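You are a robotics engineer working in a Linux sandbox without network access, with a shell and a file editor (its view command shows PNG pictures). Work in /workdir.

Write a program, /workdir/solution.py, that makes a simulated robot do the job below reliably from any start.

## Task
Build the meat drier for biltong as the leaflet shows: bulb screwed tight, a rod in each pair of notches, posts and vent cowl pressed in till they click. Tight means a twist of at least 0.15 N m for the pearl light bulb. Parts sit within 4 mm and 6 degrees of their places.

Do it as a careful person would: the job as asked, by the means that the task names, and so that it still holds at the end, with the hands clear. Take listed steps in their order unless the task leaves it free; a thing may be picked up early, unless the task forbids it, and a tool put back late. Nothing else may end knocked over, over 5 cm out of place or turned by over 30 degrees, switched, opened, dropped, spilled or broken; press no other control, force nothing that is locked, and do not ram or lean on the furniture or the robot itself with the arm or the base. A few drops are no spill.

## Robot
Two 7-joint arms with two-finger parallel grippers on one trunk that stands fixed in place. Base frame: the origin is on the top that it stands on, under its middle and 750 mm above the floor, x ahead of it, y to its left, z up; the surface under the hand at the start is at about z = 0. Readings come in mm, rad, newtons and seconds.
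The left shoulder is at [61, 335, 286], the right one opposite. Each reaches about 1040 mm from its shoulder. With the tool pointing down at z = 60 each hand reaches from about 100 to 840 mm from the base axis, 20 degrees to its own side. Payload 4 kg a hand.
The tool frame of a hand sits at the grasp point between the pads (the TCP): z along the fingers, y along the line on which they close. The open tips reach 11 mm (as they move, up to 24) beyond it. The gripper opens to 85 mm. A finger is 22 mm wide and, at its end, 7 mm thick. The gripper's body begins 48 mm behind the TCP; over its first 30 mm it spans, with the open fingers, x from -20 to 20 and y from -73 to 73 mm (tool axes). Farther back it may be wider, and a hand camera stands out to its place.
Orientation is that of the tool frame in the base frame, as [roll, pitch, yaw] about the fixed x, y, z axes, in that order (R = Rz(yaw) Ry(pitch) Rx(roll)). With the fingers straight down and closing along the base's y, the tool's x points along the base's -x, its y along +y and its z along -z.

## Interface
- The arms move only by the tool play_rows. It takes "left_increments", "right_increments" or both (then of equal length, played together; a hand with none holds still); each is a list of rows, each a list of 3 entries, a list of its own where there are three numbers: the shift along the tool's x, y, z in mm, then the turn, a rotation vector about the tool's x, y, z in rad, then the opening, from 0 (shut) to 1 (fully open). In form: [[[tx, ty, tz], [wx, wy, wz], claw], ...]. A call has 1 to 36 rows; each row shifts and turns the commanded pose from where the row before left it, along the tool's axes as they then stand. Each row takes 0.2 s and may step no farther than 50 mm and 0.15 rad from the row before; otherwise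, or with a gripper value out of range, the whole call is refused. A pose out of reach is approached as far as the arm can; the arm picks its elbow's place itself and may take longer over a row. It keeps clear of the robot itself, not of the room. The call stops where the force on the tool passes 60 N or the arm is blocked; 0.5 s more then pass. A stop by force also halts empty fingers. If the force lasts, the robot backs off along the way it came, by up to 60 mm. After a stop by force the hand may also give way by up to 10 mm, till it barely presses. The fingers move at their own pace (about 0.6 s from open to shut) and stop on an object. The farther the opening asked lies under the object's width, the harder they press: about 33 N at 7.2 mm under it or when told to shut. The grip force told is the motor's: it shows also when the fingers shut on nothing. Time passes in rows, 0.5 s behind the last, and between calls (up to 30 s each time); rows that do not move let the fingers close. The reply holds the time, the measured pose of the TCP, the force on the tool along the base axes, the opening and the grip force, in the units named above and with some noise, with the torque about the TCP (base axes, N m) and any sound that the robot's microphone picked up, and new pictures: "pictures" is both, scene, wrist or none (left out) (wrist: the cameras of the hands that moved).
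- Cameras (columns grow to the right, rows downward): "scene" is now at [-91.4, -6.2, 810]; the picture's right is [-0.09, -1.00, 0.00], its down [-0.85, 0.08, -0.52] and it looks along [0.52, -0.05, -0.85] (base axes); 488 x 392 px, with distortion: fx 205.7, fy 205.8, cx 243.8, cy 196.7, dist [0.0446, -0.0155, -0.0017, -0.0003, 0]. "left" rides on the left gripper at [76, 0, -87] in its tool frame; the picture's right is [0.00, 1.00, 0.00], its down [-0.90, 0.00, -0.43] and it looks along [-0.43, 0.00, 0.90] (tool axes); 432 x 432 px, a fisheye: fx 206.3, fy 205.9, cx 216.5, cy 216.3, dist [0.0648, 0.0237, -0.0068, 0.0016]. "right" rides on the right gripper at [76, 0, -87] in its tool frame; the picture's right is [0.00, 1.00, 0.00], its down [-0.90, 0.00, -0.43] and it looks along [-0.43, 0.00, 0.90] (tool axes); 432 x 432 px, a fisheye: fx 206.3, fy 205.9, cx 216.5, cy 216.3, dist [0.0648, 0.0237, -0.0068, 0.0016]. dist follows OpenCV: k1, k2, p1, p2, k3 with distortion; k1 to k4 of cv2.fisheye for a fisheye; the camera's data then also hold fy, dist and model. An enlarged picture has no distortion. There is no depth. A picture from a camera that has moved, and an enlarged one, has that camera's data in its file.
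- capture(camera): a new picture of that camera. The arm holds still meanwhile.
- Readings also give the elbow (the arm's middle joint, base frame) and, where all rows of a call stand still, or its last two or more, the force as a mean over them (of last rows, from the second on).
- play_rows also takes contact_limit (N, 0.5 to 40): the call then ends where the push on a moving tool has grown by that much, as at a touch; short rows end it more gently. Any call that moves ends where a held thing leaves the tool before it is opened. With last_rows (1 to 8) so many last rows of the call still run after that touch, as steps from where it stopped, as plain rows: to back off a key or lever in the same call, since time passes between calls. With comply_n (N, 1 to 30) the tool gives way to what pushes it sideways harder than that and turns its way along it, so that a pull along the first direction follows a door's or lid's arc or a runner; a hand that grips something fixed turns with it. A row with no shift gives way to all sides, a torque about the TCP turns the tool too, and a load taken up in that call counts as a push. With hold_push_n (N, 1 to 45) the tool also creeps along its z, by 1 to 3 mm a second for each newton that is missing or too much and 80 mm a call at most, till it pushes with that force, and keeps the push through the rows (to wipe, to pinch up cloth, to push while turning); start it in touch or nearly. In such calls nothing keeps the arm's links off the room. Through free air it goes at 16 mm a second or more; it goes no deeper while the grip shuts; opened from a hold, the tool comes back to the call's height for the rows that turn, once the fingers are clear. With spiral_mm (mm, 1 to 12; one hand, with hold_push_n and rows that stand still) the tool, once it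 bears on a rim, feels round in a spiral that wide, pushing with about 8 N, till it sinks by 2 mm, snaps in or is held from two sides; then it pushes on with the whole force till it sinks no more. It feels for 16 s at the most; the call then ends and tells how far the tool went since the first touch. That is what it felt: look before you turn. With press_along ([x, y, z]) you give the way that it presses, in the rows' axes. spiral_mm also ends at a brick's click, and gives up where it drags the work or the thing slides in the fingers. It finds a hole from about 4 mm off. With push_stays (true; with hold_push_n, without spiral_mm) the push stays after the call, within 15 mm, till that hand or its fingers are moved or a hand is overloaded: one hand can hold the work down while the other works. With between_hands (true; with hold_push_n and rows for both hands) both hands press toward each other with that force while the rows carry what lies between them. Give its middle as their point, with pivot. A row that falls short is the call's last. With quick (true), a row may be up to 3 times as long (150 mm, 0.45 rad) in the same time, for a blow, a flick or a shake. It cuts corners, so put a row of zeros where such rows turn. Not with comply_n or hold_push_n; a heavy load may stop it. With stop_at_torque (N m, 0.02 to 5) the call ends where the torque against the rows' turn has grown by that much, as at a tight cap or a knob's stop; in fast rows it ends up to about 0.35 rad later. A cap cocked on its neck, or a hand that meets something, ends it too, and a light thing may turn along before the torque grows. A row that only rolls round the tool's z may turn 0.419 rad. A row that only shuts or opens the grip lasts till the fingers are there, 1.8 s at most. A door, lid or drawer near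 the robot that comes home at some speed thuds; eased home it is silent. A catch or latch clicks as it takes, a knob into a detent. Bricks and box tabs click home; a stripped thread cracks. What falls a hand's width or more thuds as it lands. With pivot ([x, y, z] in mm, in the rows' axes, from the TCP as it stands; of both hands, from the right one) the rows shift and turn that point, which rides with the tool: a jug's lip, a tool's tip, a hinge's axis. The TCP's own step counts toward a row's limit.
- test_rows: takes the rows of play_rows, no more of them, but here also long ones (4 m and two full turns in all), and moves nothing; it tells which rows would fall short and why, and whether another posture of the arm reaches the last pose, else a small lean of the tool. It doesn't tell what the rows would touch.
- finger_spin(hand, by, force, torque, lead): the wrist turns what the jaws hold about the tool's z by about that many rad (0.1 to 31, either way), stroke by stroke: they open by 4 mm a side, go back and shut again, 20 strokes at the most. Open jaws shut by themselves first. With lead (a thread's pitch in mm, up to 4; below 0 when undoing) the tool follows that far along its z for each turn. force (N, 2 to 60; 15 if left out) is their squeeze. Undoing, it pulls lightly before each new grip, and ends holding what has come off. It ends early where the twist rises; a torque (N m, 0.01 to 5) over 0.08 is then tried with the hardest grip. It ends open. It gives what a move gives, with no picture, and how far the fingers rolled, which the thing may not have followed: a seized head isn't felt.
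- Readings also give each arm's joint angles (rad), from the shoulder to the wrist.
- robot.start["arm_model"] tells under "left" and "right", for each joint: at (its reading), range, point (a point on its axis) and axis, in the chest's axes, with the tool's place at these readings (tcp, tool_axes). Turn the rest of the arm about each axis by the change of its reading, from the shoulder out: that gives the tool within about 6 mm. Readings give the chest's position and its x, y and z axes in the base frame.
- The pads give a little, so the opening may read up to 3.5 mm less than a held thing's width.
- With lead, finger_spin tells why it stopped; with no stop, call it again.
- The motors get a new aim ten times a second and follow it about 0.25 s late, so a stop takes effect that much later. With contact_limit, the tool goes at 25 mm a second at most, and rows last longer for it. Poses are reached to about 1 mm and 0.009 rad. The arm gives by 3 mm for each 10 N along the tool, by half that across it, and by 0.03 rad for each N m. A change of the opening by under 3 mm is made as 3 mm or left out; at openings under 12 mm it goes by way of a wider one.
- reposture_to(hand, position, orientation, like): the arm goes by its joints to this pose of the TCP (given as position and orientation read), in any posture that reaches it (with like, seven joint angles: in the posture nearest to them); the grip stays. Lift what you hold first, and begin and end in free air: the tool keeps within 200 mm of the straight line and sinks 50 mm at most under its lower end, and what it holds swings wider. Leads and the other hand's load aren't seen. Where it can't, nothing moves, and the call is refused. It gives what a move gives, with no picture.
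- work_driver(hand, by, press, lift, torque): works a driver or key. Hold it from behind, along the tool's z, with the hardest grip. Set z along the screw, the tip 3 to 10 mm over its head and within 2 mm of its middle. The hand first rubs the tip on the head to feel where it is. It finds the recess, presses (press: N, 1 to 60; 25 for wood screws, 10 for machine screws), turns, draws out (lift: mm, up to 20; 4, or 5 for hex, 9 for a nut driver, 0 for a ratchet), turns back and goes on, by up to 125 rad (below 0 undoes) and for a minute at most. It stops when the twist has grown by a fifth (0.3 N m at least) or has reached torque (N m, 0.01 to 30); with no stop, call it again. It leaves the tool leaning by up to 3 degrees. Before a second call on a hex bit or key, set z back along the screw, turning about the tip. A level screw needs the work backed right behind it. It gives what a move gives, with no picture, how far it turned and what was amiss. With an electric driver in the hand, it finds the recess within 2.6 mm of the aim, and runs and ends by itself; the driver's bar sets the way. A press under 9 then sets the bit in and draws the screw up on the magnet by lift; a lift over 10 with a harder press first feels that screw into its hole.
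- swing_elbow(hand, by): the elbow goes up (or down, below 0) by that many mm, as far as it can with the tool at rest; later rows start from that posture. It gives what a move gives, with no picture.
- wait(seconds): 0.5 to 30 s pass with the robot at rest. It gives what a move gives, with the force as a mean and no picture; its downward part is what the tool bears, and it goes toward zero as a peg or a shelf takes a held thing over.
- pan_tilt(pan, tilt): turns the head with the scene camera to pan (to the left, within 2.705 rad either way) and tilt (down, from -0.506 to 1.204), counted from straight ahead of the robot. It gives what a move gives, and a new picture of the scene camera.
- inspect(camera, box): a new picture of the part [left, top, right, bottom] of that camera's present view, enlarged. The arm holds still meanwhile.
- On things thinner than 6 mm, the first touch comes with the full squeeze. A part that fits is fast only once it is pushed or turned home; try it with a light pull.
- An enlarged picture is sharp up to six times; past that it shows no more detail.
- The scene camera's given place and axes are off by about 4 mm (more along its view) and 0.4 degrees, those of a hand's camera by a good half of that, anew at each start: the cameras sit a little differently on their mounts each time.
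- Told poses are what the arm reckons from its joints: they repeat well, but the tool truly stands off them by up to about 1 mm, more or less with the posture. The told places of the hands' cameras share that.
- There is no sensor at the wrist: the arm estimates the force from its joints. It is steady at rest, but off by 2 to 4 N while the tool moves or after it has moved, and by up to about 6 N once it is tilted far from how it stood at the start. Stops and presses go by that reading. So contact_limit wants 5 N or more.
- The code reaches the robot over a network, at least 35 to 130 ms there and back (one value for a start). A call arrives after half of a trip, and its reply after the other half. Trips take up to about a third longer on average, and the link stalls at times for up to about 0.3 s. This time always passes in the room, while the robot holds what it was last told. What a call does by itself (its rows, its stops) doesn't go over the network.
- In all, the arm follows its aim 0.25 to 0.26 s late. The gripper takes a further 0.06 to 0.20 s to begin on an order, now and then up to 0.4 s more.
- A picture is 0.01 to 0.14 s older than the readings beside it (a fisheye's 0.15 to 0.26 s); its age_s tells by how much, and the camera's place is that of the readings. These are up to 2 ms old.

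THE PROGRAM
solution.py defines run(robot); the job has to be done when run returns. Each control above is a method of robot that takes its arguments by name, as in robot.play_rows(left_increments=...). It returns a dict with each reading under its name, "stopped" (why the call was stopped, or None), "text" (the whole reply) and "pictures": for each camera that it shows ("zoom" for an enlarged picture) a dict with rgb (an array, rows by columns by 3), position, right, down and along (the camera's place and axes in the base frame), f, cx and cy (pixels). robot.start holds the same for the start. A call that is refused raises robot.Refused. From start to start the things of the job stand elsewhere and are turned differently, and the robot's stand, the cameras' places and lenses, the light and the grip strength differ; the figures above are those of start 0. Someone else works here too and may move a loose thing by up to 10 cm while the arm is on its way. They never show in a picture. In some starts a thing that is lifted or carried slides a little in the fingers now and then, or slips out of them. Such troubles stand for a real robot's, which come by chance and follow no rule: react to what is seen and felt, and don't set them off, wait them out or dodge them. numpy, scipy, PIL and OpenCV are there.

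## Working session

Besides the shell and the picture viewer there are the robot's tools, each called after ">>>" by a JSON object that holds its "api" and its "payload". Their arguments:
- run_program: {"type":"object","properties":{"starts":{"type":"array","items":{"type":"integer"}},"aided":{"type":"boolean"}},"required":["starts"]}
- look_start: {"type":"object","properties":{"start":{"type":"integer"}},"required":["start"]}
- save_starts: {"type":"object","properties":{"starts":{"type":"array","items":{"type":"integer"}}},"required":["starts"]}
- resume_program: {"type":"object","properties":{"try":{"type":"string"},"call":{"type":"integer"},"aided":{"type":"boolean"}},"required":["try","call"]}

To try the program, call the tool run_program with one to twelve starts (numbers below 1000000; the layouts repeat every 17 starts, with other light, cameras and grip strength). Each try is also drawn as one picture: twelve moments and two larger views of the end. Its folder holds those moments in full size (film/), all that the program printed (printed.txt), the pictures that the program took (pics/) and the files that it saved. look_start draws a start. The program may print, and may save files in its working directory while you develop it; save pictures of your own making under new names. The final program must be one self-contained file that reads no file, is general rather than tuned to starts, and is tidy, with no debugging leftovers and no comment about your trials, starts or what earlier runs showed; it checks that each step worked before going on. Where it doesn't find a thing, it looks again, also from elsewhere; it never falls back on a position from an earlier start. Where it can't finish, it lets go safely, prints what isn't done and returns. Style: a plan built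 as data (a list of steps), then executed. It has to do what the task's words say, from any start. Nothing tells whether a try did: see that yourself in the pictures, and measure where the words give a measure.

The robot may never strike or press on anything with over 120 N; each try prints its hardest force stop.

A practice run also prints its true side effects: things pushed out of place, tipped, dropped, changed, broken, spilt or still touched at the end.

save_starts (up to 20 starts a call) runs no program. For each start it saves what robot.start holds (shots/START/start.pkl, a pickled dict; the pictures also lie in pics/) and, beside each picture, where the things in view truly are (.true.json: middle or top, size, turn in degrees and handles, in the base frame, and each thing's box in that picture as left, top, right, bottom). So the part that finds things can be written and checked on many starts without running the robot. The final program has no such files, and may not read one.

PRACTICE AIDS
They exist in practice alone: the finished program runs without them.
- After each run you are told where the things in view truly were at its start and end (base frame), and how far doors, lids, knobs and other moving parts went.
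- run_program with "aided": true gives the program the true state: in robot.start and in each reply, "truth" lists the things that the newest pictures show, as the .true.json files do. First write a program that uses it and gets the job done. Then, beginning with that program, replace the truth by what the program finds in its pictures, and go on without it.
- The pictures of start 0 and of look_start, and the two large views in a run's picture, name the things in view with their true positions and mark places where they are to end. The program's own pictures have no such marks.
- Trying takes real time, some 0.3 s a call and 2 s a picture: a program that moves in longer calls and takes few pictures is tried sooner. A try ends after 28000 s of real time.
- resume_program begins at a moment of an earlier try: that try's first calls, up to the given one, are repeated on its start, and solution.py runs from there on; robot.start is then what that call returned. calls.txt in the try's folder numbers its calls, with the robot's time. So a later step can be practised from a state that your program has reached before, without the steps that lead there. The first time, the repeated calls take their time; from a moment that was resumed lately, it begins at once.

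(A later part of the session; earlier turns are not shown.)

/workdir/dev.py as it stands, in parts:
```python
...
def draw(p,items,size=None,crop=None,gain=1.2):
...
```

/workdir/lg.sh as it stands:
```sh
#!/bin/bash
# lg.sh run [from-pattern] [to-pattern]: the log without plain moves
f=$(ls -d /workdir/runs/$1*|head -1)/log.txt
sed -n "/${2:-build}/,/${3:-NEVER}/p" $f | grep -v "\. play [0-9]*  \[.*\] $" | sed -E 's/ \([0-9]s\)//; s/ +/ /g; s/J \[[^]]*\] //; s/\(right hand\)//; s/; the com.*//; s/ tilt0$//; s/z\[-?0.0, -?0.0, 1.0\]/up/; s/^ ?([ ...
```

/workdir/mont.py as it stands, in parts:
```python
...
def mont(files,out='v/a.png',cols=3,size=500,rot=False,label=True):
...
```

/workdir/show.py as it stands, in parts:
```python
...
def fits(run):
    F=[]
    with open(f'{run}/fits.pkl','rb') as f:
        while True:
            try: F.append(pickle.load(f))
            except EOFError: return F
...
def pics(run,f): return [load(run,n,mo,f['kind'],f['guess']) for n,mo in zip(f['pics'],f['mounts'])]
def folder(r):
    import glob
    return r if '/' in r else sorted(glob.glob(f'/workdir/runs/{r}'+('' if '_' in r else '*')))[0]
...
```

```bash
cd /workdir && ./lg.sh 022_start2 "= 9 " "does not go" | grep -E "check_grip|TOUCH|FRAME|choose" | cut -c1-130; ./lg.sh 022_start5 "= 12 " | grep -v "^[0-9]* > " | sed -n '/insert h/,$p' | head -24 | cut -c1-130
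```

```text
374 < choose [0.7, 0.0, 0.0, 1.0]
384 < check_grip grip [ 0.5 -0.2 168.1] [ 0. -0.1 -0.1] ERR[ 0.4 3.6 -2.4] tilt2
387 < check_grip SLID grip [ 0.7 -1.1 198.8] [ 0.1 -0.1 -0.3] ERR[-74.5 3.1 -37.1] tilt49
390 < check_grip grip [ 0.6 -1.2 200.6] [ 0.1 -0. -0.5] ERR[-74.6 3.3 -38.5] tilt49
393 < check_grip grip [ 1.2 -0. 200.6] [ 0.1 0.1 -0.3] ERR[-71.3 2.3 -32.5] tilt44
397 < check_grip grip [ 0.9 1. 201.8] [ 0.1 0.1 -0.2] ERR[-71.7 -2.1 -34.2] tilt44
400 < fit #244 FRAME q0.52 [ 0.1 65.8 40.6] up h-0.8 ERR[ 0.4 -0.5 14.6]
402 < check_grip SLID grip [ -0.7 1.4 208.1] [ 0.1 -0.5 -0. ] ERR[-71.8 1.2 -40. ] tilt44
405 . play 22 {'cl': 15} [ -7.1 9.3 426.7] w2.8 F [1, 0, 1] stopped in row 3 : TOUCH
408 < fit #248 FRAME q0.49 [ 0.2 66. 40.8] up h-0.8 ERR[ 0.5 -0.3 14.8]
410 < check_grip SLID grip [ -4.8 3. 212.4] [ 0.2 -1.5 -0.1] ERR[-74.2 -2.3 -44.8] tilt44
415 . play 21 {'cl': 15} [ -3.3 11.9 432.4] w2.8 F [2, 0, 0] stopped in row 3 : TOUCH
418 < fit #252 FRAME q0.52 [ 0.2 65.6 41.2] up h-0.9 ERR[ 0.5 -0.7 15.2]
420 < check_grip SLID grip [-10.7 3.1 210.9] [ 0.2 -2.3 -0.1] ERR[-79. -2.3 -47.7] tilt47
426 . play 21 {'cl': 15} [ 2.7 10.3 358.5] w2.8 F [1, 1, 1] stopped in row 12 : TOUCH
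429 < fit #256 FRAME q0.49 [ 0.2 65.8 41.1] up h-0.7 ERR[ 0.5 -0.6 15.1]
431 < check_grip SLID grip [-15.2 3.6 206.2] [ 0.1 -2.5 -0.2] ERR[-92.6 -1.7 -77.9] tilt70
435 . play 21 {'cl': 15} [ 6.8 10.2 355.7] w2.8 F [1, 1, 0] stopped in row 12 : TOUCH
438 < fit #260 FRAME q0.50 [ 0.1 65.8 41.1] up h-0.9 ERR[ 0.4 -0.5 15.1]
440 < check_grip SLID grip [-22.6 3.8 210.1] [ 0.1 -3.1 -0. ] ERR[-96.4 -2.8 -85. ] tilt72
444 . play 21 {'cl': 15} [ 10.2 10.9 354.9] w2.8 F [1, 0, 0] stopped in row 12 : TOUCH
546 < insert height -1.0
552 < fit #306 ROD q0.51 [ 3. 97.9 216.1] z[1.0, -0.03, -0.0] h-90.7 ERR[ 0.5 -0.9 -1.9] tilt15
552 < fit #307 FRAME q0.56 [ 2.3 66.5 40.1] up h-1.4 ERR[ 0.4 -0.5 14.1]
552 < fit #308 ROD q0.51 [ 3.1 97.9 217. ] z[1.0, -0.02, -0.0] h-107.2 ERR[ 0.6 -1. -1. ] tilt15
552 < fit #309 ROD q0.50 [ 3. 99. 224.] z[1.0, -0.02, 0.0] h-272.0 ERR[0.5 0.2 6. ] tilt15
552 < standing -0.8
552 < choose [6.4, 0.0, 26.0, 26.0]
555 < fit #310 ROD q0.50 [ 3. 98. 216.9] z[1.0, -0.03, -0.0] h-90.8 ERR[ 0.4 -0.9 -1.1] tilt15
557 . play 5 {'cl': 10} [ 3. 94.9 229.1] w17.6 F [0, 0, -1] 
564 < fit #311 ROD q0.51 [ 2.9 97.9 216.2] z[1.0, -0.03, -0.01] h-90.3 ERR[ 0.4 -0.9 -1.8] tilt15
564 < fit #312 FRAME q0.53 [ 2.2 66.5 40.4] up h-1.4 ERR[ 0.3 -0.5 14.4]
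564 < fit #313 ROD q0.52 [ 3. 97.9 216.7] z[1.0, -0.03, -0.01] h-168.0 ERR[ 0.5 -1. -1.3] tilt15
564 < fit #314 ROD q0.48 [ 3.2 99.3 224.3] z[1.0, -0.03, -0.0] h-123.3 ERR[0.7 0.4 6.3] tilt15
564 < standing -0.8
564 < choose [6.4, 0.0, 26.0, 26.0]
567 < fit #315 ROD q0.52 [ 3.1 98.1 216.7] z[1.0, -0.03, -0.01] h-90.3 ERR[ 0.6 -0.8 -1.3] tilt15
571 . play 5 {'cl': 10} [ 3.4 95. 228.8] w18.1 F [1, -1, 0] 
578 < fit #316 ROD q0.52 [ 3. 98.1 216.3] z[1.0, -0.03, -0.01] h-90.1 ERR[ 0.4 -0.7 -1.7] tilt15
578 < fit #317 FRAME q0.51 [ 2.3 66.4 41.1] z[0.0, 0.0, 0.99] h-1.4 ERR[ 0.4 -0.6 15.1]
578 < fit #318 ROD q0.51 [ 3. 98. 216.8] z[0.99, -0.03, -0.0] h-185.9 ERR[ 0.5 -0.8 -1.2] tilt15
578 < fit #319 ROD q0.47 [ 3.7 99.4 223. ] z[0.99, -0.03, 0.0] h6.4 ERR[1.2 0.5 5. ] tilt15
578 < standing 0.4
578 < choose [6.4, 0.0, 26.0, 26.0]
581 < fit #320 ROD q0.47 [ 3.3 98.2 216.8] z[0.99, -0.03, -0.0] h-91.8 ERR[ 0.7 -0.7 -1.2] tilt15
```

```bash
cd /workdir && for r in 022_start10 022_start2; do sed -n '/= 9 /,$p' runs/$r/log.txt | sed -n '/> pick/,$p' | sed -E 's/ +/ /g; s/J \[[^]]*\]//; s/\(.s\)//' | head -19 | cut -c1-120; echo; done; python3 - <<'E'
import show,dev,mont,cv2,numpy as np
from show import m
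ims=[]
for rn,calls in (('022_start2',(384,387)),('022_start10',(420,))):
  run=show.folder(rn); F=show.fits(run)
  for c in calls:
    f=[f for f in F if f['call']==c][0]
    for p in show.pics(run,f): ims.append(dev.draw(p,[],450)); cv2.putText(ims[-1],f"{rn} {c}",(3,14),0,.5,(0,255,255))
mont.mont(ims,cols=3,size=450)
E
```

```text
 406 639.4 > pick 
 407 644.8 . play 23 [394.3 61.4 248.3] w18.0 F [0, -2, 0]  
 408 645.8 . play 2 [394.2 61.3 248.5] w18.0 F [0, -2, 0]  
 409 645.8 < fit #245 PANE q0.54 [400.6 62. 13.2] z[-0.03, 0.0, 1.0] h-270.0 ERR[0.8 1.4 1.1] tilt2 
 410 646.9 . play 2 [394.1 62.9 248.4] w18.0 F [0, -2, 0]  
 411 647.8 . play 2 [394.3 61.4 248.3] w18.0 F [0, -2, 0]  
 412 648.8 . play 2 [393.5 62.4 248.4] w18.0 F [0, -2, 0]  
 413 652.1 . play 12 {'contact_limit': 10} [396.8 62.6 178.9] w18.0 F [-1, -1, -1]  
 414 653.2 . play 1 [395.9 62.2 178.7] w2.8 F [0, 0, 0]  
 414 653.2 > bring 
 415 654.5 . play 3 [395.8 62.7 206.1] w2.8 F [0, -2, 0]  
 417 654.5 < fit #246 PANE q0.38 [401. 63.5 40.4] z[-0.03, 0.0, 1.0] h-269.9 ERR[ 0.4 2.1 27.3] tilt1 
 417 654.5 < fit #247 PANE q0.46 [401.2 63. 28.2] z[-0.03, -0.0, 1.0] h-269.9 ERR[ 0.7 1.5 15.1] tilt1 
 417 654.5 < fit #248 PANE q0.46 [401.6 63.8 15.7] z[-0.03, 0.01, 1.0] h-270.0 ERR[1.2 3.2 2.6] tilt1 
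 417 654.5 < check_grip SLID grip [ -0.3 -0.2 178. ] [-0.1 -0.1 -0.1] ERR[ 0.7 1.5 15.1] tilt1 
 418 655.8 . play 2 [395.6 62.7 218.4] w2.8 F [0, -3, 0]  
 420 655.8 < fit #249 PANE q0.38 [402.7 62.8 40.4] z[-0.03, -0.0, 1.0] h-270.2 ERR[ 1.4 1.3 15.4] tilt1 
 420 655.8 < fit #250 PANE q0.37 [401.4 61.6 25.3] z[-0.03, 0.0, 1.0] h-270.0 ERR[0.9 0.5 0.2] tilt1 
 420 655.8 < fit #251 PANE q0.36 [401.5 61.9 25.4] z[-0.03, 0.0, 1.0] h-270.0 ERR[0.9 0.8 0.4] tilt1 

 374 644.6 > pick 
 375 651.5 . play 29 [393.6 60.2 246.7] w18.1 F [0, 0, 2]  
 376 652.5 . play 2 [393.6 60.2 246.8] w18.1 F [0, 0, 2]  
 377 652.5 < fit #228 PANE q0.55 [400.8 63.6 12.8] z[-0.03, 0.0, 1.0] h-270.1 ERR[0.5 3. 0.8] tilt2 
 378 653.8 . play 2 [392.6 63.4 246.4] w18.1 F [1, 0, 2]  
 379 654.8 . play 2 [393.2 64.1 246.4] w18.1 F [0, 0, 1]  
 380 658.2 . play 12 {'contact_limit': 10} [395.2 64.1 177.1] w18.1 F [-1, 0, 1]  
 381 659.5 . play 1 [395.6 64.8 177.3] w2.8 F [1, 0, 1]  
 381 659.5 > bring 
 382 660.8 . play 3 [395.9 64.4 204.7] w2.8 F [1, 0, -1]  
 384 660.8 < fit #229 PANE q0.52 [401.1 63.5 40.4] z[-0.03, 0.0, 1.0] h-270.3 ERR[0.2 3.8 1.3] tilt2 
 384 660.8 < fit #230 PANE q0.61 [401.4 63.5 36.7] z[-0.03, 0.0, 1.0] h-270.1 ERR[ 0.4 3.6 -2.4] tilt2 
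 384 660.8 < fit #231 PANE q0.61 [401.2 59.7 36.4] z[-0.03, 0.03, 1.0] h-270.2 ERR[ 0.3 2.9 -2.7] tilt2 
 384 660.8 < check_grip grip [ 0.5 -0.2 168.1] [ 0. -0.1 -0.1] ERR[ 0.4 3.6 -2.4] tilt2 
 385 668.4 . play 32 [203.2 -71.6 208.7] w2.8 F [0, 1, 0]  
 387 668.4 < fit #232 PANE q0.20 [202.8 -71. 40.1] z[0.01, -0.0, 1.0] h-181.0 ERR[-74.6 2.7 -7. ] tilt49 
 387 668.4 < fit #233 PANE q0.25 [203.5 -70.4 9.9] z[0.0, -0.0, 1.0] h-180.9 ERR[-74.5 3.1 -37.1] tilt49 
 387 668.4 < fit #234 PANE q0.21 [206.9 -70.4 31.5] z[-0.01, -0.0, 1.0] h-180.9 ERR[-72.2 3. -15.5] tilt49 
 387 668.4 < check_grip SLID grip [ 0.7 -1.1 198.8] [ 0.1 -0.1 -0.3] ERR[-74.5 3.1 -37.1] tilt49 
```

View /workdir/v/a.png

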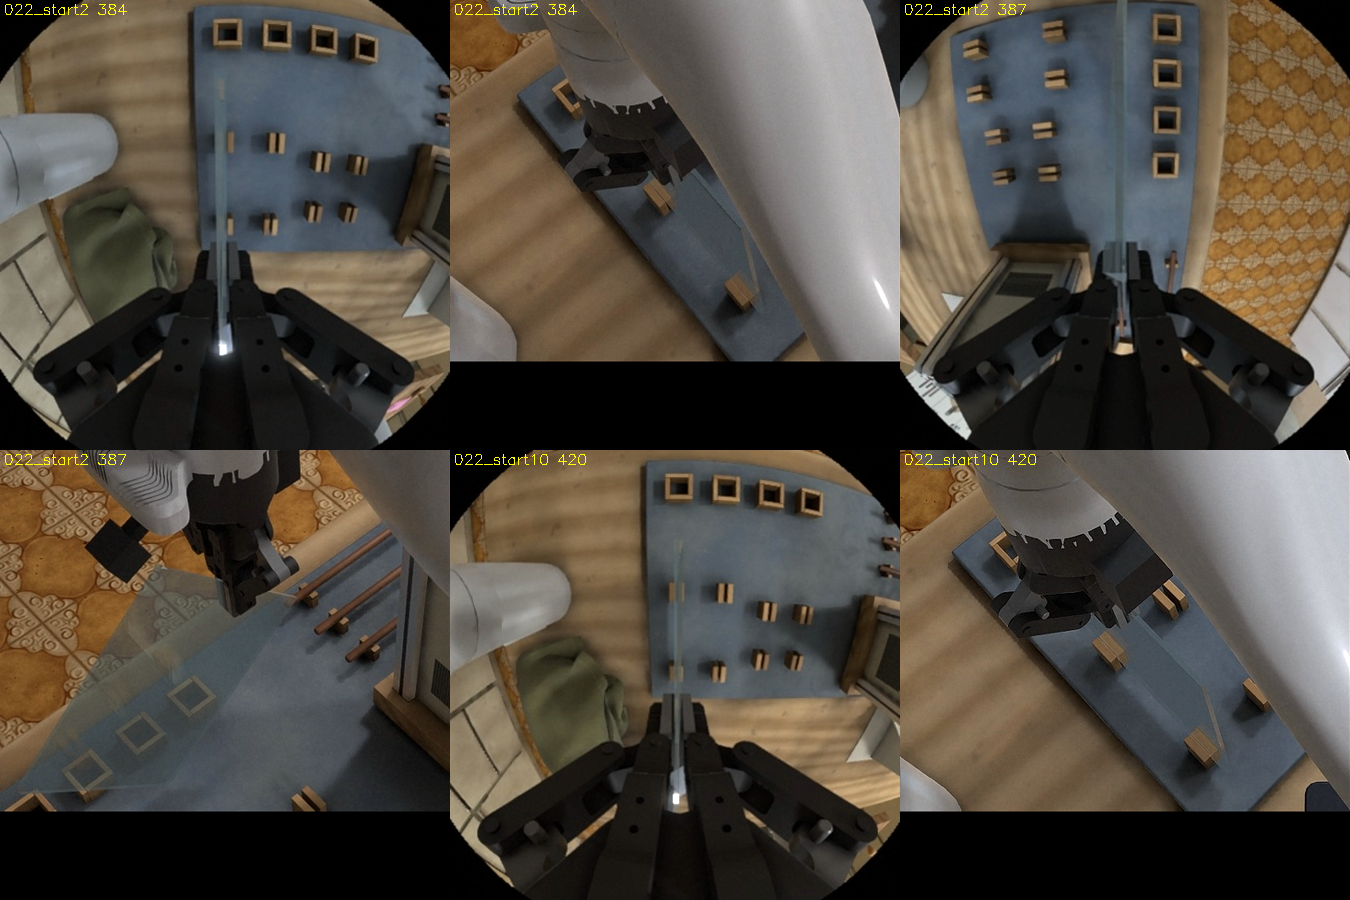

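```bash
cd /workdir && wc -l src/* && cat src/a_core.py src/b_shapes.py
```

```text
  280 src/a_core.py
  350 src/b_shapes.py
  119 src/c_kinds.py
  116 src/d_relief.py
   49 src/e_mover.py
  224 src/f_seeker.py
  304 src/g_builder.py
   28 src/h_plan.py
 1470 total
"""Builds the biltong drier with the right arm. Lengths are in mm, angles in degrees, poses are 4 x 4 matrices."""
import itertools
from contextlib import suppress
from dataclasses import dataclass, field
from functools import cache

import cv2
import numpy as np
from scipy import ndimage, sparse
from scipy.sparse.csgraph import dijkstra
from scipy.spatial.transform import Rotation

X, Y, Z = np.eye(3)


class Trouble(Exception):
    """Something did not go as planned; the step is tried anew from what is seen."""


class Lost(Exception):
    """The job can't go on."""


# ---------------------------------------------------------------- geometry

def unit(v):
    return v / np.maximum(np.linalg.norm(v, axis=-1, keepdims=True), 1e-9)


def frame(position=(0, 0, 0), rotation=np.eye(3)):
    pose = np.eye(4)
    pose[:3, :3], pose[:3, 3] = rotation, position
    return pose


def shift(x=0., y=0., z=0.):
    return frame((x, y, z))


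def turn(vector):
    """The turn about a vector by its length in degrees."""
    return frame(rotation=Rotation.from_rotvec(np.radians(vector)).as_matrix())


def inverse(pose):
    return frame(-pose[:3, :3].T @ pose[:3, 3], pose[:3, :3].T)


def apply(pose, points):
    return np.asarray(points) @ pose[:3, :3].T + pose[:3, 3]


def turn_of(pose):
    return np.degrees(Rotation.from_matrix(pose[:3, :3]).as_rotvec())


def nudged(pose, by):
    """The pose shifted by by[:3] and turned by by[3:], both in its own axes."""
    return pose @ frame(by[:3], turn(by[3:])[:3, :3])


def moved(pose, by):
    return frame(pose[:3, 3] + by, pose[:3, :3])


def angle(a, b):
    return np.degrees(np.arccos(np.clip(unit(a) @ unit(b), -1, 1)))


def swing(a, b):
    """The shortest turn from direction a to direction b, as a vector."""
    return unit(np.cross(a, b)) * angle(a, b)


def heading(pose):
    return np.degrees(np.arctan2(pose[1, 0], pose[0, 0]))


def upright(position, yaw=0.):
    return moved(turn(Z * yaw), position)


def hand_pose(position, yaw, lean=(0, 0, 0)):
    """Fingers down, turned by yaw about the vertical and then leant by a level turn."""
    return moved(turn(lean) @ turn(Z * yaw) @ turn(Y * 180), position)


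def spread(low, high, step):
    """Evenly spaced values from low to high, no more than a step apart."""
    return np.linspace(low, high, int(np.ceil((high - low) / step)) + 1)


def lattice(*axes):
    return np.stack(np.meshgrid(*axes, indexing='ij'), -1).reshape(-1, len(axes)).astype(float)


# ---------------------------------------------------------------- pictures

class Picture:
    """A picture and its camera. mount corrects the camera's told pose; boxes are what may hide things in it."""

    def __init__(self, data, mount=np.zeros(6), arm_boxes=()):
        self.data, self.mount = data, mount
        self.arm_boxes = self.boxes = list(arm_boxes)
        self.rgb = data['rgb'].astype(np.float32)
        axes = Rotation.from_matrix(np.column_stack([data['right'], data['down'], data['along']]))
        self.told = frame(data['position'], axes.as_matrix())
        self.size = np.array(self.rgb.shape[1::-1])
        self.tones = np.sqrt(self.rgb + 8)
        self.maps = {}

    @property
    def pose(self):
        return nudged(self.told, self.mount)

    @property
    def eye(self):
        return self.pose[:3, 3]

    def project(self, points):
        return self.pixels(apply(inverse(self.pose), points))

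    def pixels(self, points):
        """The pixels of points that are given in the camera's own axes."""
        data, k = self.data, self.data.get('dist')
        x, y, z = np.moveaxis(points, -1, 0)
        if data.get('model') == 'fisheye':
            r = np.hypot(x, y) + 1e-9
            t = np.minimum(np.arctan2(r, z), 1.5)
            scale = t * (1 + t * t * (k[0] + t * t * (k[1] + t * t * (k[2] + t * t * k[3])))) / r
            a, b = x * scale, y * scale
        else:
            z = np.maximum(z, 1e-3)
            a, b = np.clip(x / z, -2, 2), np.clip(y / z, -2, 2)
            if k is not None:
                r = a * a + b * b
                scale = 1 + r * (k[0] + r * (k[1] + r * k[4]))
                a, b = (a * scale + 2 * k[2] * a * b + k[3] * (r + 2 * a * a),
                        b * scale + 2 * k[3] * a * b + k[2] * (r + 2 * b * b))
        return np.stack([data['f'] * a + data['cx'], data.get('fy', data['f']) * b + data['cy']], -1)

    def shows(self, points):
        """Which points lie inside the picture and behind none of the boxes."""
        local = apply(inverse(self.pose), points)
        pixels = self.pixels(local)
        seen = (local[:, 2] > 5) & np.all((pixels > 3) & (pixels < self.size - 4), axis=1)
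        if self.data.get('model') == 'fisheye':
            seen &= np.linalg.norm(pixels - self.size / 2, axis=1) < .53 * self.size[0]
        if self.boxes:
            poses, halves = (np.array(column) for column in zip(*self.boxes))
            start = (self.eye - poses[:, None, :3, 3]) @ poses[:, :3, :3]
            rays = (points - self.eye) @ poses[:, :3, :3] + 1e-9
            ends = (-halves[:, None] - start) / rays, (halves[:, None] - start) / rays
            enter, leave = np.minimum(*ends).max(2), np.maximum(*ends).min(2)
            seen &= ~((enter < leave) & (enter > 0) & (enter < 1)).any(0)
        return seen

    def scale(self, point):
        """Pixels per mm at a point."""
        steps = self.project(point + np.eye(3)) - self.project(point)
        return np.linalg.det(steps.T @ steps) ** .25

    def edges(self, blur):
        """For each pixel, how clearly an edge runs there; the phase is twice the angle of its normal."""
        level = round(2 * np.log2(np.clip(blur / .7, 1, 32)))
        if level not in self.maps:
            blur = .7 * 2 ** (level / 2)
            fine = max(.7, blur / 2.5)
            smooth = cv2.GaussianBlur(self.tones, (0, 0), fine)
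            slope = (cv2.Scharr(smooth, -1, 1, 0) + 1j * cv2.Scharr(smooth, -1, 0, 1)) * (fine / 32)
            doubled = (slope ** 2).sum(2) / ((abs(slope) ** 2).sum(2) + .15 ** 2)
            doubled = cv2.GaussianBlur(np.dstack([doubled.real, doubled.imag]), (0, 0), blur * .8)
            self.maps[level] = doubled[..., 0] + 1j * doubled[..., 1]
        return self.maps[level]

    def likeness(self, colour):
        """For each pixel, how well it matches one of COLOURS, from 0 to 1."""
        if colour not in self.maps:
            smooth = cv2.GaussianBlur(self.rgb, (0, 0), 1) + 4
            self.maps[colour] = np.clip(COLOURS[colour](*np.moveaxis(smooth, 2, 0)), 0, 1)
        return self.maps[colour]

    def at(self, image, pixels):
        column, row = np.moveaxis(np.clip(np.rint(pixels), 0, self.size - 1).astype(int), -1, 0)
        return image[row, column]


COLOURS = {
    'wood': lambda r, g, b: (r / b - 1.2) * 4,
    'brown': lambda r, g, b: np.minimum((r / g - 1.2) * 5, (150 - g) / 50),
    'red': lambda r, g, b: np.minimum((r / g - 1.45) * 3, (b / g - .7) * 8),
    'pale': lambda r, g, b: np.minimum((.33 - abs(np.log(r / b) - .08)) * 8, (g - 45) / 50),
    'grey': lambda r, g, b: (.4 - abs(np.log(r / b))) * 6,
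}


# ---------------------------------------------------------------- the arm

class Arm:
    """One arm. It keeps the commanded pose (aim) beside the measured one (pose), and what the replies said."""

    def __init__(self, robot, side):
        self.robot, self.side, self.said = robot, side, ''
        self.read(robot.start)
        self.aim, self.opening, self.short = self.pose, min(self.width, 85), 0
        joints = np.array(robot.start['arm_model'][side]['point'])
        self.shoulder = robot.start['chest position'] + joints[1] @ np.array(robot.start['chest axes'])
        self.upper_arm, self.forearm = np.linalg.norm(joints[[3, 5]] - joints[[1, 3]], axis=1)
        self.hand_length = np.linalg.norm(robot.start['arm_model'][side]['tcp'] - joints[5])

    def read(self, reply):
        self.reply, self.said = reply, self.said + reply['text']
        axes = Rotation.from_euler('xyz', reply[self.side + '_orientation']).as_matrix()
        self.pose = frame(reply[self.side + '_position'], axes)
        self.width = reply[self.side + '_grip_width']

    def call(self, control, **arguments):
        """Runs a control that moves this arm by itself, and takes up the pose where it ends."""
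        self.read(getattr(self.robot, control)(hand=self.side, **arguments))
        self.aim = self.pose

    def reposture(self, pose, joints):
        self.call('reposture_to', position=pose[:3, 3].tolist(), like=list(joints),
                  orientation=Rotation.from_matrix(pose[:3, :3]).as_euler('xyz').tolist())

    def wrist(self, pose):
        return pose[:3, 3] - self.hand_length * pose[:3, 2]

    def bearing(self, point):
        x, y, _ = point - self.shoulder
        return np.degrees(np.arctan2(y, x))

    def split(self, pose):
        """The yaw and lean of a hand pose; the yaw lies within the one turn that the wrist can make."""
        lean = swing(-Z, pose[:3, 2])
        lowest = self.bearing(self.wrist(pose)) - 345
        return (heading(turn(-lean) @ pose) - 180 - lowest) % 360 + lowest, lean

    def elbow(self, pose):
        """Where the elbow is at a hand pose if it is kept up."""
        span = self.wrist(pose) - self.shoulder
        length = np.linalg.norm(span)
        along = min((self.upper_arm ** 2 - self.forearm ** 2 + length ** 2) / (2 * length), self.upper_arm)
        up = unit(Z - unit(span) * unit(span)[2])
        return self.shoulder + along * unit(span) + np.sqrt(self.upper_arm ** 2 - along ** 2) * up

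    def spans(self, wrists):
        distance = np.linalg.norm(wrists - self.shoulder, axis=-1)
        return (distance > 300) & (distance < self.upper_arm + self.forearm - 15)

    def reaches(self, pose):
        wrist = self.wrist(pose)
        return (self.spans(wrist) and 15 < angle(wrist - self.elbow(pose), pose[:3, 2]) < 109
                and -310 < self.split(pose)[0] - self.bearing(wrist) < -20)

    def between(self, start, end, step, arc):
        """The poses on the straight way from start to end, at most a step and an arc apart."""
        (yaw0, lean0), (yaw1, lean1) = self.split(start), self.split(end)
        way = end[:3, 3] - start[:3, 3]
        count = max(np.linalg.norm(way) / step, (abs(yaw1 - yaw0) + np.linalg.norm(lean1 - lean0)) / arc, 1)
        return [hand_pose(start[:3, 3] + way * t, yaw0 + (yaw1 - yaw0) * t, lean0 + (lean1 - lean0) * t)
                for t in spread(0, 1, 1 / count)[1:]]

    def go(self, *goals, step=35, arc=7, opening=None, rest=0, **options):
        """Moves through the goals and rests for some rows; returns why the move was stopped, if it was."""
        self.opening = self.opening if opening is None else opening
        poses = [self.aim]
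        for goal in goals:
            poses += self.between(poses[-1], goal, step, arc)
        poses += [poses[-1]] * rest
        steps = [inverse(a) @ b for a, b in zip(poses, poses[1:])]
        rows = [[s[:3, 3].tolist(), np.radians(turn_of(s)).tolist(), self.opening / 85] for s in steps]
        for first in range(0, len(rows), 36):
            self.read(self.robot.play_rows(**{self.side + '_increments': rows[first:first + 36]}, **options))
            if self.reply['stopped']:
                break
        lag = inverse(self.pose) @ poses[-1]
        self.aim = nudged(self.pose, np.r_[np.clip(lag[:3, 3], -.8, .8), np.clip(turn_of(lag), -.4, .4)])
        self.short = np.linalg.norm(lag[:3, 3])
        return self.reply['stopped']
# ---------------------------------------------------------------- shapes

def block(low, high, step=4):
    """Points on the faces of a box."""
    points = lattice(*(spread(a, b, step) if b > a else [a] for a, b in zip(low, high)))
    return points[np.any(np.isclose(points, low) | np.isclose(points, high), axis=1)]


def corners(low, high):
    return lattice(*zip(low, high))


def circle(radius, z, count=32):
    t = np.arange(count) * 2 * np.pi / count
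    return np.column_stack([radius * np.cos(t), radius * np.sin(t), np.full(count, z)])


def oblong(half_x, half_y, z, x=0, y=0):
    return np.array([[x + a * half_x, y + b * half_y, z] for a, b in ((1, 1), (-1, 1), (-1, -1), (1, -1))])


def lathe(profile, step=None):
    """Points on the surface that a profile of (radius, z) sweeps; with a step, filled in between."""
    profile = np.array(profile, float)
    if step:
        profile = np.vstack([a + (b - a) * spread(0, 1, step / np.linalg.norm(b - a))[:, None]
                             for a, b in zip(profile, profile[1:])])
    return np.vstack([circle(radius, z, 40) for radius, z in profile])


def pieces(starts, ends, step=8):
    """Lines cut into short pieces, as an array of (start, end)."""
    counts = np.ceil(np.linalg.norm(ends - starts, axis=1) / step + 1e-6).astype(int)
    line = np.repeat(np.arange(len(counts)), counts)
    part = np.arange(len(line)) - np.repeat(np.cumsum(counts) - counts, counts)
    way = (ends - starts)[line] / counts[line, None]
    first = starts[line] + way * part[:, None]
    return np.stack([first, first + way], axis=1)


def mark(points, facing=Z, closed=True):
    """A line that shows from the side that it faces, as an array of (start, end, facing)."""
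    points = np.array(points, float)
    cut = pieces(points, np.roll(points, -1, 0)) if closed else pieces(points[:-1], points[1:])
    return np.concatenate([cut, np.broadcast_to(facing, (len(cut), 1, 3))], axis=1)


class Shape:
    """What shows of a thing: the outline of its convex hulls, its marks, and the colour at some spots."""

    def __init__(self, hulls=(), marks=(), colour=None, spots=()):
        self.hulls, self.colour, self.spots = hulls, colour, np.array(spots, float)
        self.marks = np.concatenate(marks) if marks else np.zeros((0, 3, 3))
        points = np.vstack([*hulls, self.marks[:, 0]])
        self.middle = (points.min(0) + points.max(0)) / 2
        self.radius = np.linalg.norm(points - self.middle, axis=1).max()

    def lines(self, eye):
        """The short pieces of edge that show from a point."""
        shown = [self.marks[np.einsum('ij,ij->i', eye - self.marks[:, 0], self.marks[:, 2]) >= 0, :2]]
        axes = turn(swing(Z, self.middle - eye + 1e-6))[:3, :3]

        def flat(points):
            local = (points - eye) @ axes
            return (1000 * local[:, :2] / np.maximum(local[:, 2:], 1)).astype(np.float32)

        rims = [hull[cv2.convexHull(flat(hull), returnPoints=False)[:, 0]] for hull in self.hulls]
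        for rim in rims:
            cut = pieces(rim, np.roll(rim, -1, 0))
            for other in (flat(r) for r in rims if r is not rim):
                cut = cut[[cv2.pointPolygonTest(other, p, False) < 0 for p in flat(cut.mean(1)).tolist()]]
< truncated lines 362-370 >
        total = length.sum()
        if total < 12:
            return None
        along = (np.arange(count) + .5) * total / count
        index = np.searchsorted(np.cumsum(length), along)
        part = 1 - (np.cumsum(length)[index] - along) / length[index]
        points = cut[index, 0] + (cut[index, 1] - cut[index, 0]) * part[:, None]
        return points, unit(run[index]) @ np.array([[0., 1], [-1, 0]]), total


def hand_boxes(width):
    """The hand at an opening, as boxes (pose, half sizes) in the tool frame."""
    def link(a, b, half_x, half_thick):
        (ya, za), (yb, zb) = a, b
        pose = moved(turn(X * np.degrees(np.arctan2(ya - yb, zb - za))), (0, (ya + yb) / 2, (za + zb) / 2))
        return pose, np.array([half_x, half_thick, np.hypot(ya - yb, za - zb) / 2])

    half, tip = width / 2, finger_tip(width)
    elbow = np.interp(width, (0, 40, 85), (56, 62, 63)), np.interp(width, (0, 40, 85), (-61, -73, -87))
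    boxes = [(shift(0, 0, -63), np.array([20, 30, 15])), (shift(0, 0, -108), np.array([37, 42, 32])),
             (shift(76, 0, -100) @ turn(Y * -25), np.array([18, 20, 14]))]
    for side in (1, -1):
        for a, b, half_x, half_thick in (((half + 3.6, tip), (half + 3.6, tip - 38), 11, 3.6),
                                         ((half + 6, tip - 22), (half + 26, tip - 52), 13, 6),
                                         ((half + 26, tip - 47), elbow, 13, 6),
                                         ((half + 8, tip - 40), (14, -77), 19.5, 6.5)):
            boxes.append(link((side * a[0], a[1]), (side * b[0], b[1]), half_x, half_thick))
    return boxes


def finger_tip(width):
    """How far the finger tips reach beyond the TCP at an opening."""
    return np.sqrt(57.5 ** 2 - (width / 2 - 5.7) ** 2) - 33


@cache
def hand_points(width):
    boxes = hand_boxes(width) + [(shift(40, 0, -125), np.array([40, 20, 12]))]
    return np.vstack([apply(pose, block(-half, half, 7 if half[1] < 7 else 16)) for pose, half in boxes]
                     + [circle(48, z, 16) for z in range(-140, -340, -25)])


# The board's and the base's frames lie in the middle of their top faces, the bulb's in the middle of its
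# globe, the rod's in its middle, and those of all other parts in the middle of their undersides.
BOARD_HALF, BOARD_THICK = (440, 170), 12
STANDS = [(x, -125) for x in (230, 286, 342, 398)]
END_RACKS, PANE_RACKS = [(225, 60), (280, 60)], [(340, 60), (400, 60)]
CRADLES = [(0, y) for y in (-61, -103, -145)]
BLOCKS = ([(x, y, 16, 16, 24) for x, y in STANDS] + [(x + a, y, 4, 9, 18) for x, y in CRADLES for a in (-73, 73)]
          + [(x + a, y + side * b, 3, 12, 15) for racks, b in ((END_RACKS, 35.5), (PANE_RACKS, 56))
             for x, y in racks for a in (-5, 5) for side in (-1, 1)])
BASE_HALF, BASE_THICK = (112, 82), 28
HOLES = [(x, y) for x in (-90, 90) for y in (-60, 60)]
HOLE_DEPTH, POST_LENGTH, PANEL_HEIGHT, NOTCH_DEPTH = 18, 218, 198, 24
LID_LEVEL = 191.5
NOTCHES = (-30, 0, 30)
GLOBE = [(22.5 * np.sin(t), 22.5 * np.cos(t)) for t in np.radians(np.arange(0, 181, 12))]
GLASS = GLOBE[:11] + [(13.2, -24)]
CAP = [(13, -24), (13, -42), (7, -47.5)]
GUARD = [(28.3, 0), (28.3, 86), (27.2, 89.5), (0, 94)]
COWL_HEAD = [(27.5, 9), (28, 22), (26, 25.3), (20, 28.3), (11, 30.3), (0, 31)]
COWL_STEM = [(19, 0), (20.5, 9)]


def checker(z, x=0, y=0):
    """The pattern on a post's top."""
    return [mark(oblong(4, 4, z, x, y))] + [mark(oblong(2.55, 2.55, z, x + a, y + b))
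                                            for a in (-6.55, 6.55) for b in (-6.55, 6.55)]


def panel_marks(half, notches):
    top = [(half, PANEL_HEIGHT)]
    for x in notches[::-1]:
        side = [(8.5, PANEL_HEIGHT), (4.5, PANEL_HEIGHT - 7), (4.5, PANEL_HEIGHT - NOTCH_DEPTH)]
        top += [(x + a, z) for a, z in side] + [(x - a, z) for a, z in side[::-1]]
    top += [(-half, PANEL_HEIGHT)]
    marks = []
    for y in (-1.5, 1.5):
        marks.append(mark([(x, y, z) for x, z in top + [(-half, 8), (3 - half, 0), (half - 3, 0), (half, 8)]], Y * y))
        for x in (-half, half):
            marks.append(mark([(x, y, 8), (x, y, PANEL_HEIGHT)], X * x, closed=False))
    return marks + [mark(oblong((a - b) / 2, 1.5, za, (a + b) / 2)) for (a, za), (b, zb) in zip(top, top[1:]) if za == zb]


BOARD = Shape(marks=[mark(oblong(*BOARD_HALF, 0))])
LEAFLET_CORNERS = np.array([(-210, -75, 4), (210, -75, 4), (210, 76, 265), (-210, 76, 265)])
LEAFLET = Shape(marks=[mark(LEAFLET_CORNERS, np.zeros(3))], colour='pale',
                spots=[(x, -75 + 151 * t, 4 + 261 * t) for x in (-205, -70, 70, 205) for t in (.02, .5, .98)])
HOLDER_MARKS = [mark(circle(19.1, 28)), mark(circle(14.7, 28))]
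HOLDER = Shape(marks=HOLDER_MARKS, colour='pale', spots=circle(16.7, 28, 8))
BASE = Shape(marks=[mark(oblong(*BASE_HALF, 0))] + [mark(oblong(10.55, 10.55, 0, x, y)) for x, y in HOLES],
             colour='wood', spots=oblong(60, 55, 0))
BASE_AND_HOLDER = Shape(marks=[BASE.marks] + HOLDER_MARKS)
FRAME = Shape(marks=[m for x, y in HOLES for m in checker(POST_LENGTH - HOLE_DEPTH, x, y)])
RING = Shape(marks=[mark(circle(20.3, 14.5)), mark(circle(15, 14.5))], colour='wood', spots=circle(17.6, 14.5, 8))
BALL = Shape([lathe(GLOBE)], colour='pale', spots=np.vstack([circle(14, 0, 8), [(0, 0, 0)]]))
BULB = Shape([lathe(GLASS), lathe(CAP)], colour='pale', spots=circle(12, 0, 6))
GUARD_SHAPE = Shape([lathe(GUARD)], [mark(circle(27.2, 89.5))], 'grey', circle(14, 92, 6))
POST = Shape([corners((-10, -10, 0), (10, 10, POST_LENGTH - 5))], checker(POST_LENGTH))
VENT_MARKS = [mark(oblong(35, 25, y, 0, 48)[:, (0, 2, 1)], Y * y) for y in (-1.5, 1.5)]
END_PANEL = Shape(marks=panel_marks(55, NOTCHES) + VENT_MARKS, colour='pale',
                  spots=[(x, 0, PANEL_HEIGHT - 3) for x in (-46, -15, 15, 46)])
PANE = Shape(marks=panel_marks(85, ()))
ROD = Shape([lathe([(4, -102), (4, 102)])], [mark(circle(4, z, 12), np.zeros(3)) for z in (-102, 102) * 3],
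            'brown', Z * spread(-98, 98, 28)[:, None])
COLLAR_MARKS = [mark(circle(27, 33)), mark(circle(21.5, 33))]
COLLAR = Shape(marks=COLLAR_MARKS, colour='wood', spots=circle(40, 20, 8))
LID = Shape(marks=COLLAR_MARKS + [mark(oblong(*BASE_HALF, 16.6))], colour='wood', spots=oblong(95, 65, 16.6))
TOP = Shape(marks=[LID.marks + np.array([[1], [1], [0]]) * Z * LID_LEVEL])
COWL = Shape([lathe(COWL_HEAD), lathe(COWL_STEM)], colour='red', spots=circle(17, 22, 8))


# ---------------------------------------------------------------- matching shapes to pictures

def rate(shape, pose, pictures, blur, turns=None, shifts=np.zeros((1, 3)), count=100):
    """How well a shape matches the pictures, from about 0 to 1, after each of some small turns and shifts."""
    total, weight, hue = 0, 25, 0
    for picture in pictures:
        sample = shape.sample(picture, pose, count)
        if sample is None:
            continue
        points, normals, length = sample

        def pixels(local):
            world = apply(pose, local)
            return picture.project((world if turns is None else world @ turns.transpose(0, 2, 1)) + shifts[:, None])

        edges = picture.edges(blur * picture.scale(apply(pose, points.mean(0))))
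        match = (picture.at(edges, pixels(points)) * (normals @ (1, -1j)) ** 2).real.mean(1)
        if shape.colour:
            spots = shape.spots[picture.shows(apply(pose, shape.spots))]
            if len(spots):
                match *= .3 + .7 * picture.at(picture.likeness(shape.colour), pixels(spots)).mean(1)
        share = min(length, 100 + length / 4)
        total, weight = total + match * share, weight + share
    return total / weight + np.zeros(len(shifts))


def quality(shape, pose, pictures, blur=.5):
    return rate(shape, pose, pictures, blur, count=200)[0]


def narrow(shape, pose, pictures, doubt, pivot=None, rounds=8, finest=.4):
    """The best pose near a guess, by a random search that narrows down.

    doubt holds the likely shifts and turns along the axes of pivot (by default level, at the shape's middle)."""
    pivot = frame(apply(pose, shape.middle)) if pivot is None else pivot
    random, doubt, strayed = np.random.default_rng(0), np.array(doubt, float), np.zeros(6)
    axes, root = pivot[:3, :3], np.diag(doubt)
    for _ in range(rounds):
        steps = random.standard_normal((300, 6)) @ root
        steps[0] = 0
        turns = Rotation.from_rotvec(np.radians(steps[:, 3:]) @ axes.T).as_matrix()
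        shifts = pivot[:3, 3] + steps[:, :3] @ axes.T - turns @ pivot[:3, 3]
        sizes = np.sort(steps.std(0) * np.r_[1, 1, 1, [shape.radius / 80] * 3])
        scores = rate(shape, pose, pictures, np.clip(sizes[-2] / 2, finest, 4), turns, shifts, 80)
        order = np.argsort(.005 * (((strayed + steps) / (doubt + 1e-3)) ** 2).sum(1) - scores)
        best = order[0]
        change, strayed = frame(shifts[best], turns[best]), strayed + steps[best]
        pose, pivot = change @ pose, frame(apply(change, pivot[:3, 3]), axes)
        near = steps[order[:25]] - steps[best]
        values, vectors = np.linalg.eigh(.5 * near.T @ near / len(near) + .1 * root.T @ root)
        root = (vectors * np.sqrt(np.maximum(values, 0))).T
    return pose


def trace(picture, pixels, normals, reach):
    """The offset along each normal to the clearest edge nearby, and that edge's weight."""
    offsets = np.arange(-np.ceil(reach) - 2, np.ceil(reach) + 2.1, .5)
    tangents = normals @ np.array([[0., -1], [1, 0]])
    profile = 0
    for along in (-3, -1.5, 0, 1.5, 3):
        at = ((pixels + along * tangents)[:, None] + offsets[:, None] * normals[:, None]).astype(np.float32)
        profile = profile + cv2.remap(picture.tones, at[..., 0], at[..., 1], cv2.INTER_LINEAR) / 5
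    slope = np.linalg.norm(ndimage.gaussian_filter1d(profile, 1.6, axis=1, order=1), axis=2) * 2
    peaks = (slope[:, 1:-1] > slope[:, :-2]) & (slope[:, 1:-1] >= slope[:, 2:])
    merit = peaks * slope[:, 1:-1] / (slope[:, 1:-1] + .25) * np.exp(-(offsets[1:-1] / reach) ** 2)
    row, best = np.arange(len(pixels)), merit.argmax(1) + 1
    before, peak, after = (slope[row, best + i] for i in (-1, 0, 1))
    fraction = np.clip((after - before) / (2 * (2 * peak - before - after) + 1e-9), -.5, .5)
    return offsets[best] + fraction / 2, peaks[row, best - 1] * peak ** 2 / (peak ** 2 + .15 ** 2)


def solve(shape, pictures, arrange, doubt, reach):
    """Least squares on traced edges. arrange(values) sets things up and gives the shape's pose."""
    doubt = np.array(doubt, float)
    values = np.zeros(len(doubt))
    for near in (reach, reach * .7, reach * .5, reach * .35, reach * .25):
        pose, found = arrange(values * doubt), []
        for picture in pictures:
            sample = shape.sample(picture, pose, 250)
            if sample is not None:
                points, normals, length = sample
                pixels = picture.project(apply(pose, points))
                wide = np.clip(near * picture.scale(apply(pose, points.mean(0))), 1.5, 20)
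                offsets, weights = trace(picture, pixels, normals, wide)
                found.append((picture, points, normals, pixels + normals * offsets[:, None],
                              weights * min(1, length / 1500), wide / 2.5))
        if not found:
            break

        def misses(trial):
            placed = arrange(trial * doubt)
            return np.concatenate([((picture.project(apply(placed, points)) - pixels) * normals).sum(1)
                                   for picture, points, normals, pixels, _, _ in found])

        miss = misses(values)
        slopes = np.column_stack([(misses(values + step) - miss) / 1e-3 for step in np.eye(len(doubt)) * 1e-3])
        weights = np.concatenate([f[4] for f in found])
        widths = np.concatenate([np.full(len(f[4]), f[5]) for f in found])
        step = np.zeros(len(doubt))
        for _ in range(6):
            trust = slopes.T * (weights / (1 + ((miss + slopes @ step) / widths) ** 2) / 4)
            step = -np.linalg.solve(trust @ slopes + np.eye(len(doubt)), trust @ miss + values)
        values = values + step
    return arrange(values * doubt)


def polish(shape, pose, pictures, doubt, pivot=None, reach=1.5):
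    pivot = frame(apply(pose, shape.middle)) if pivot is None else pivot
    return solve(shape, pictures, lambda by: nudged(pivot, by) @ inverse(pivot) @ pose, doubt, reach)


def locate(shape, pose, pictures, doubt, pivot=None):
    """The pose of a shape near a guess, and how well it matches there."""
    pose = polish(shape, narrow(shape, pose, pictures, doubt, pivot), pictures, doubt, pivot)
    return pose, quality(shape, pose, pictures)


def scan(shape, pictures, places, attitudes, keep, apart, blur=2.5):
    """The best matching poses, some way apart, among all places (n x 3) and attitudes (poses at the origin)."""
    _, tiles = np.unique(places[:, :2] // 90, axis=0, return_inverse=True)
    scores = np.zeros((len(places), len(attitudes)))
    for tile in range(tiles.max() + 1):
        inside = tiles.ravel() == tile
        middle = places[inside].mean(0)
        for index, attitude in enumerate(attitudes):
            pose = moved(attitude, middle)
            aim = apply(pose, shape.middle)
            near = sorted((p for p in pictures if p.shows(aim[None])[0]), key=lambda p: -p.scale(aim))[:4]
            if near:
                scores[inside, index] = rate(shape, pose, near, blur, shifts=places[inside] - middle, count=50)
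    best, found = scores.max(1), []
    while len(found) < keep and best.max() > 0:
        index = best.argmax()
        found.append(moved(attitudes[scores[index].argmax()], places[index]))
        best[np.linalg.norm(places[:, :2] - places[index, :2], axis=1) < apart] = 0
    return found


def board_in(pictures):
    """The pose of the big blue board and how well it matches; the first picture shows the whole table."""
    picture, cell = pictures[0], 15
    smooth = cv2.GaussianBlur(picture.rgb, (0, 0), 1) + 4
    blueness = np.log(smooth[..., 2] / smooth[..., 0])
    steps = np.arange(-1100, 1100, cell)
    size = tuple(2 * half // cell | 1 for half in BOARD_HALF)
    best = {cast: (-np.inf, None) for cast in (.15, .05, -.05, -.15)}
    for yaw in range(0, 180, 3):
        points = apply(upright(Z * BOARD_THICK, yaw), lattice(steps, steps, [0]))
        behind_mast = (points[:, 0] < 60) & (abs(points[:, 1]) < 130)
        near = picture.shows(points) & ~behind_mast & (np.linalg.norm(points, axis=1) < 1100)
        for cast in best:
            blue = np.clip((picture.at(blueness, picture.project(points)) - cast) / .1, 0, 1) * near
            blue = blue.reshape(len(steps), -1)
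            score = 1.5 * ndimage.uniform_filter(blue, size) - ndimage.uniform_filter(blue, np.add(size, 6))
            if score.max() > best[cast][0]:
                best[cast] = score.max(), upright(points[score.argmax()], yaw)
    found = [locate(BOARD, pose, pictures, (15, 15, 0, 0, 0, 2)) for _, pose in best.values()]
    return max(found, key=lambda f: f[1])
```

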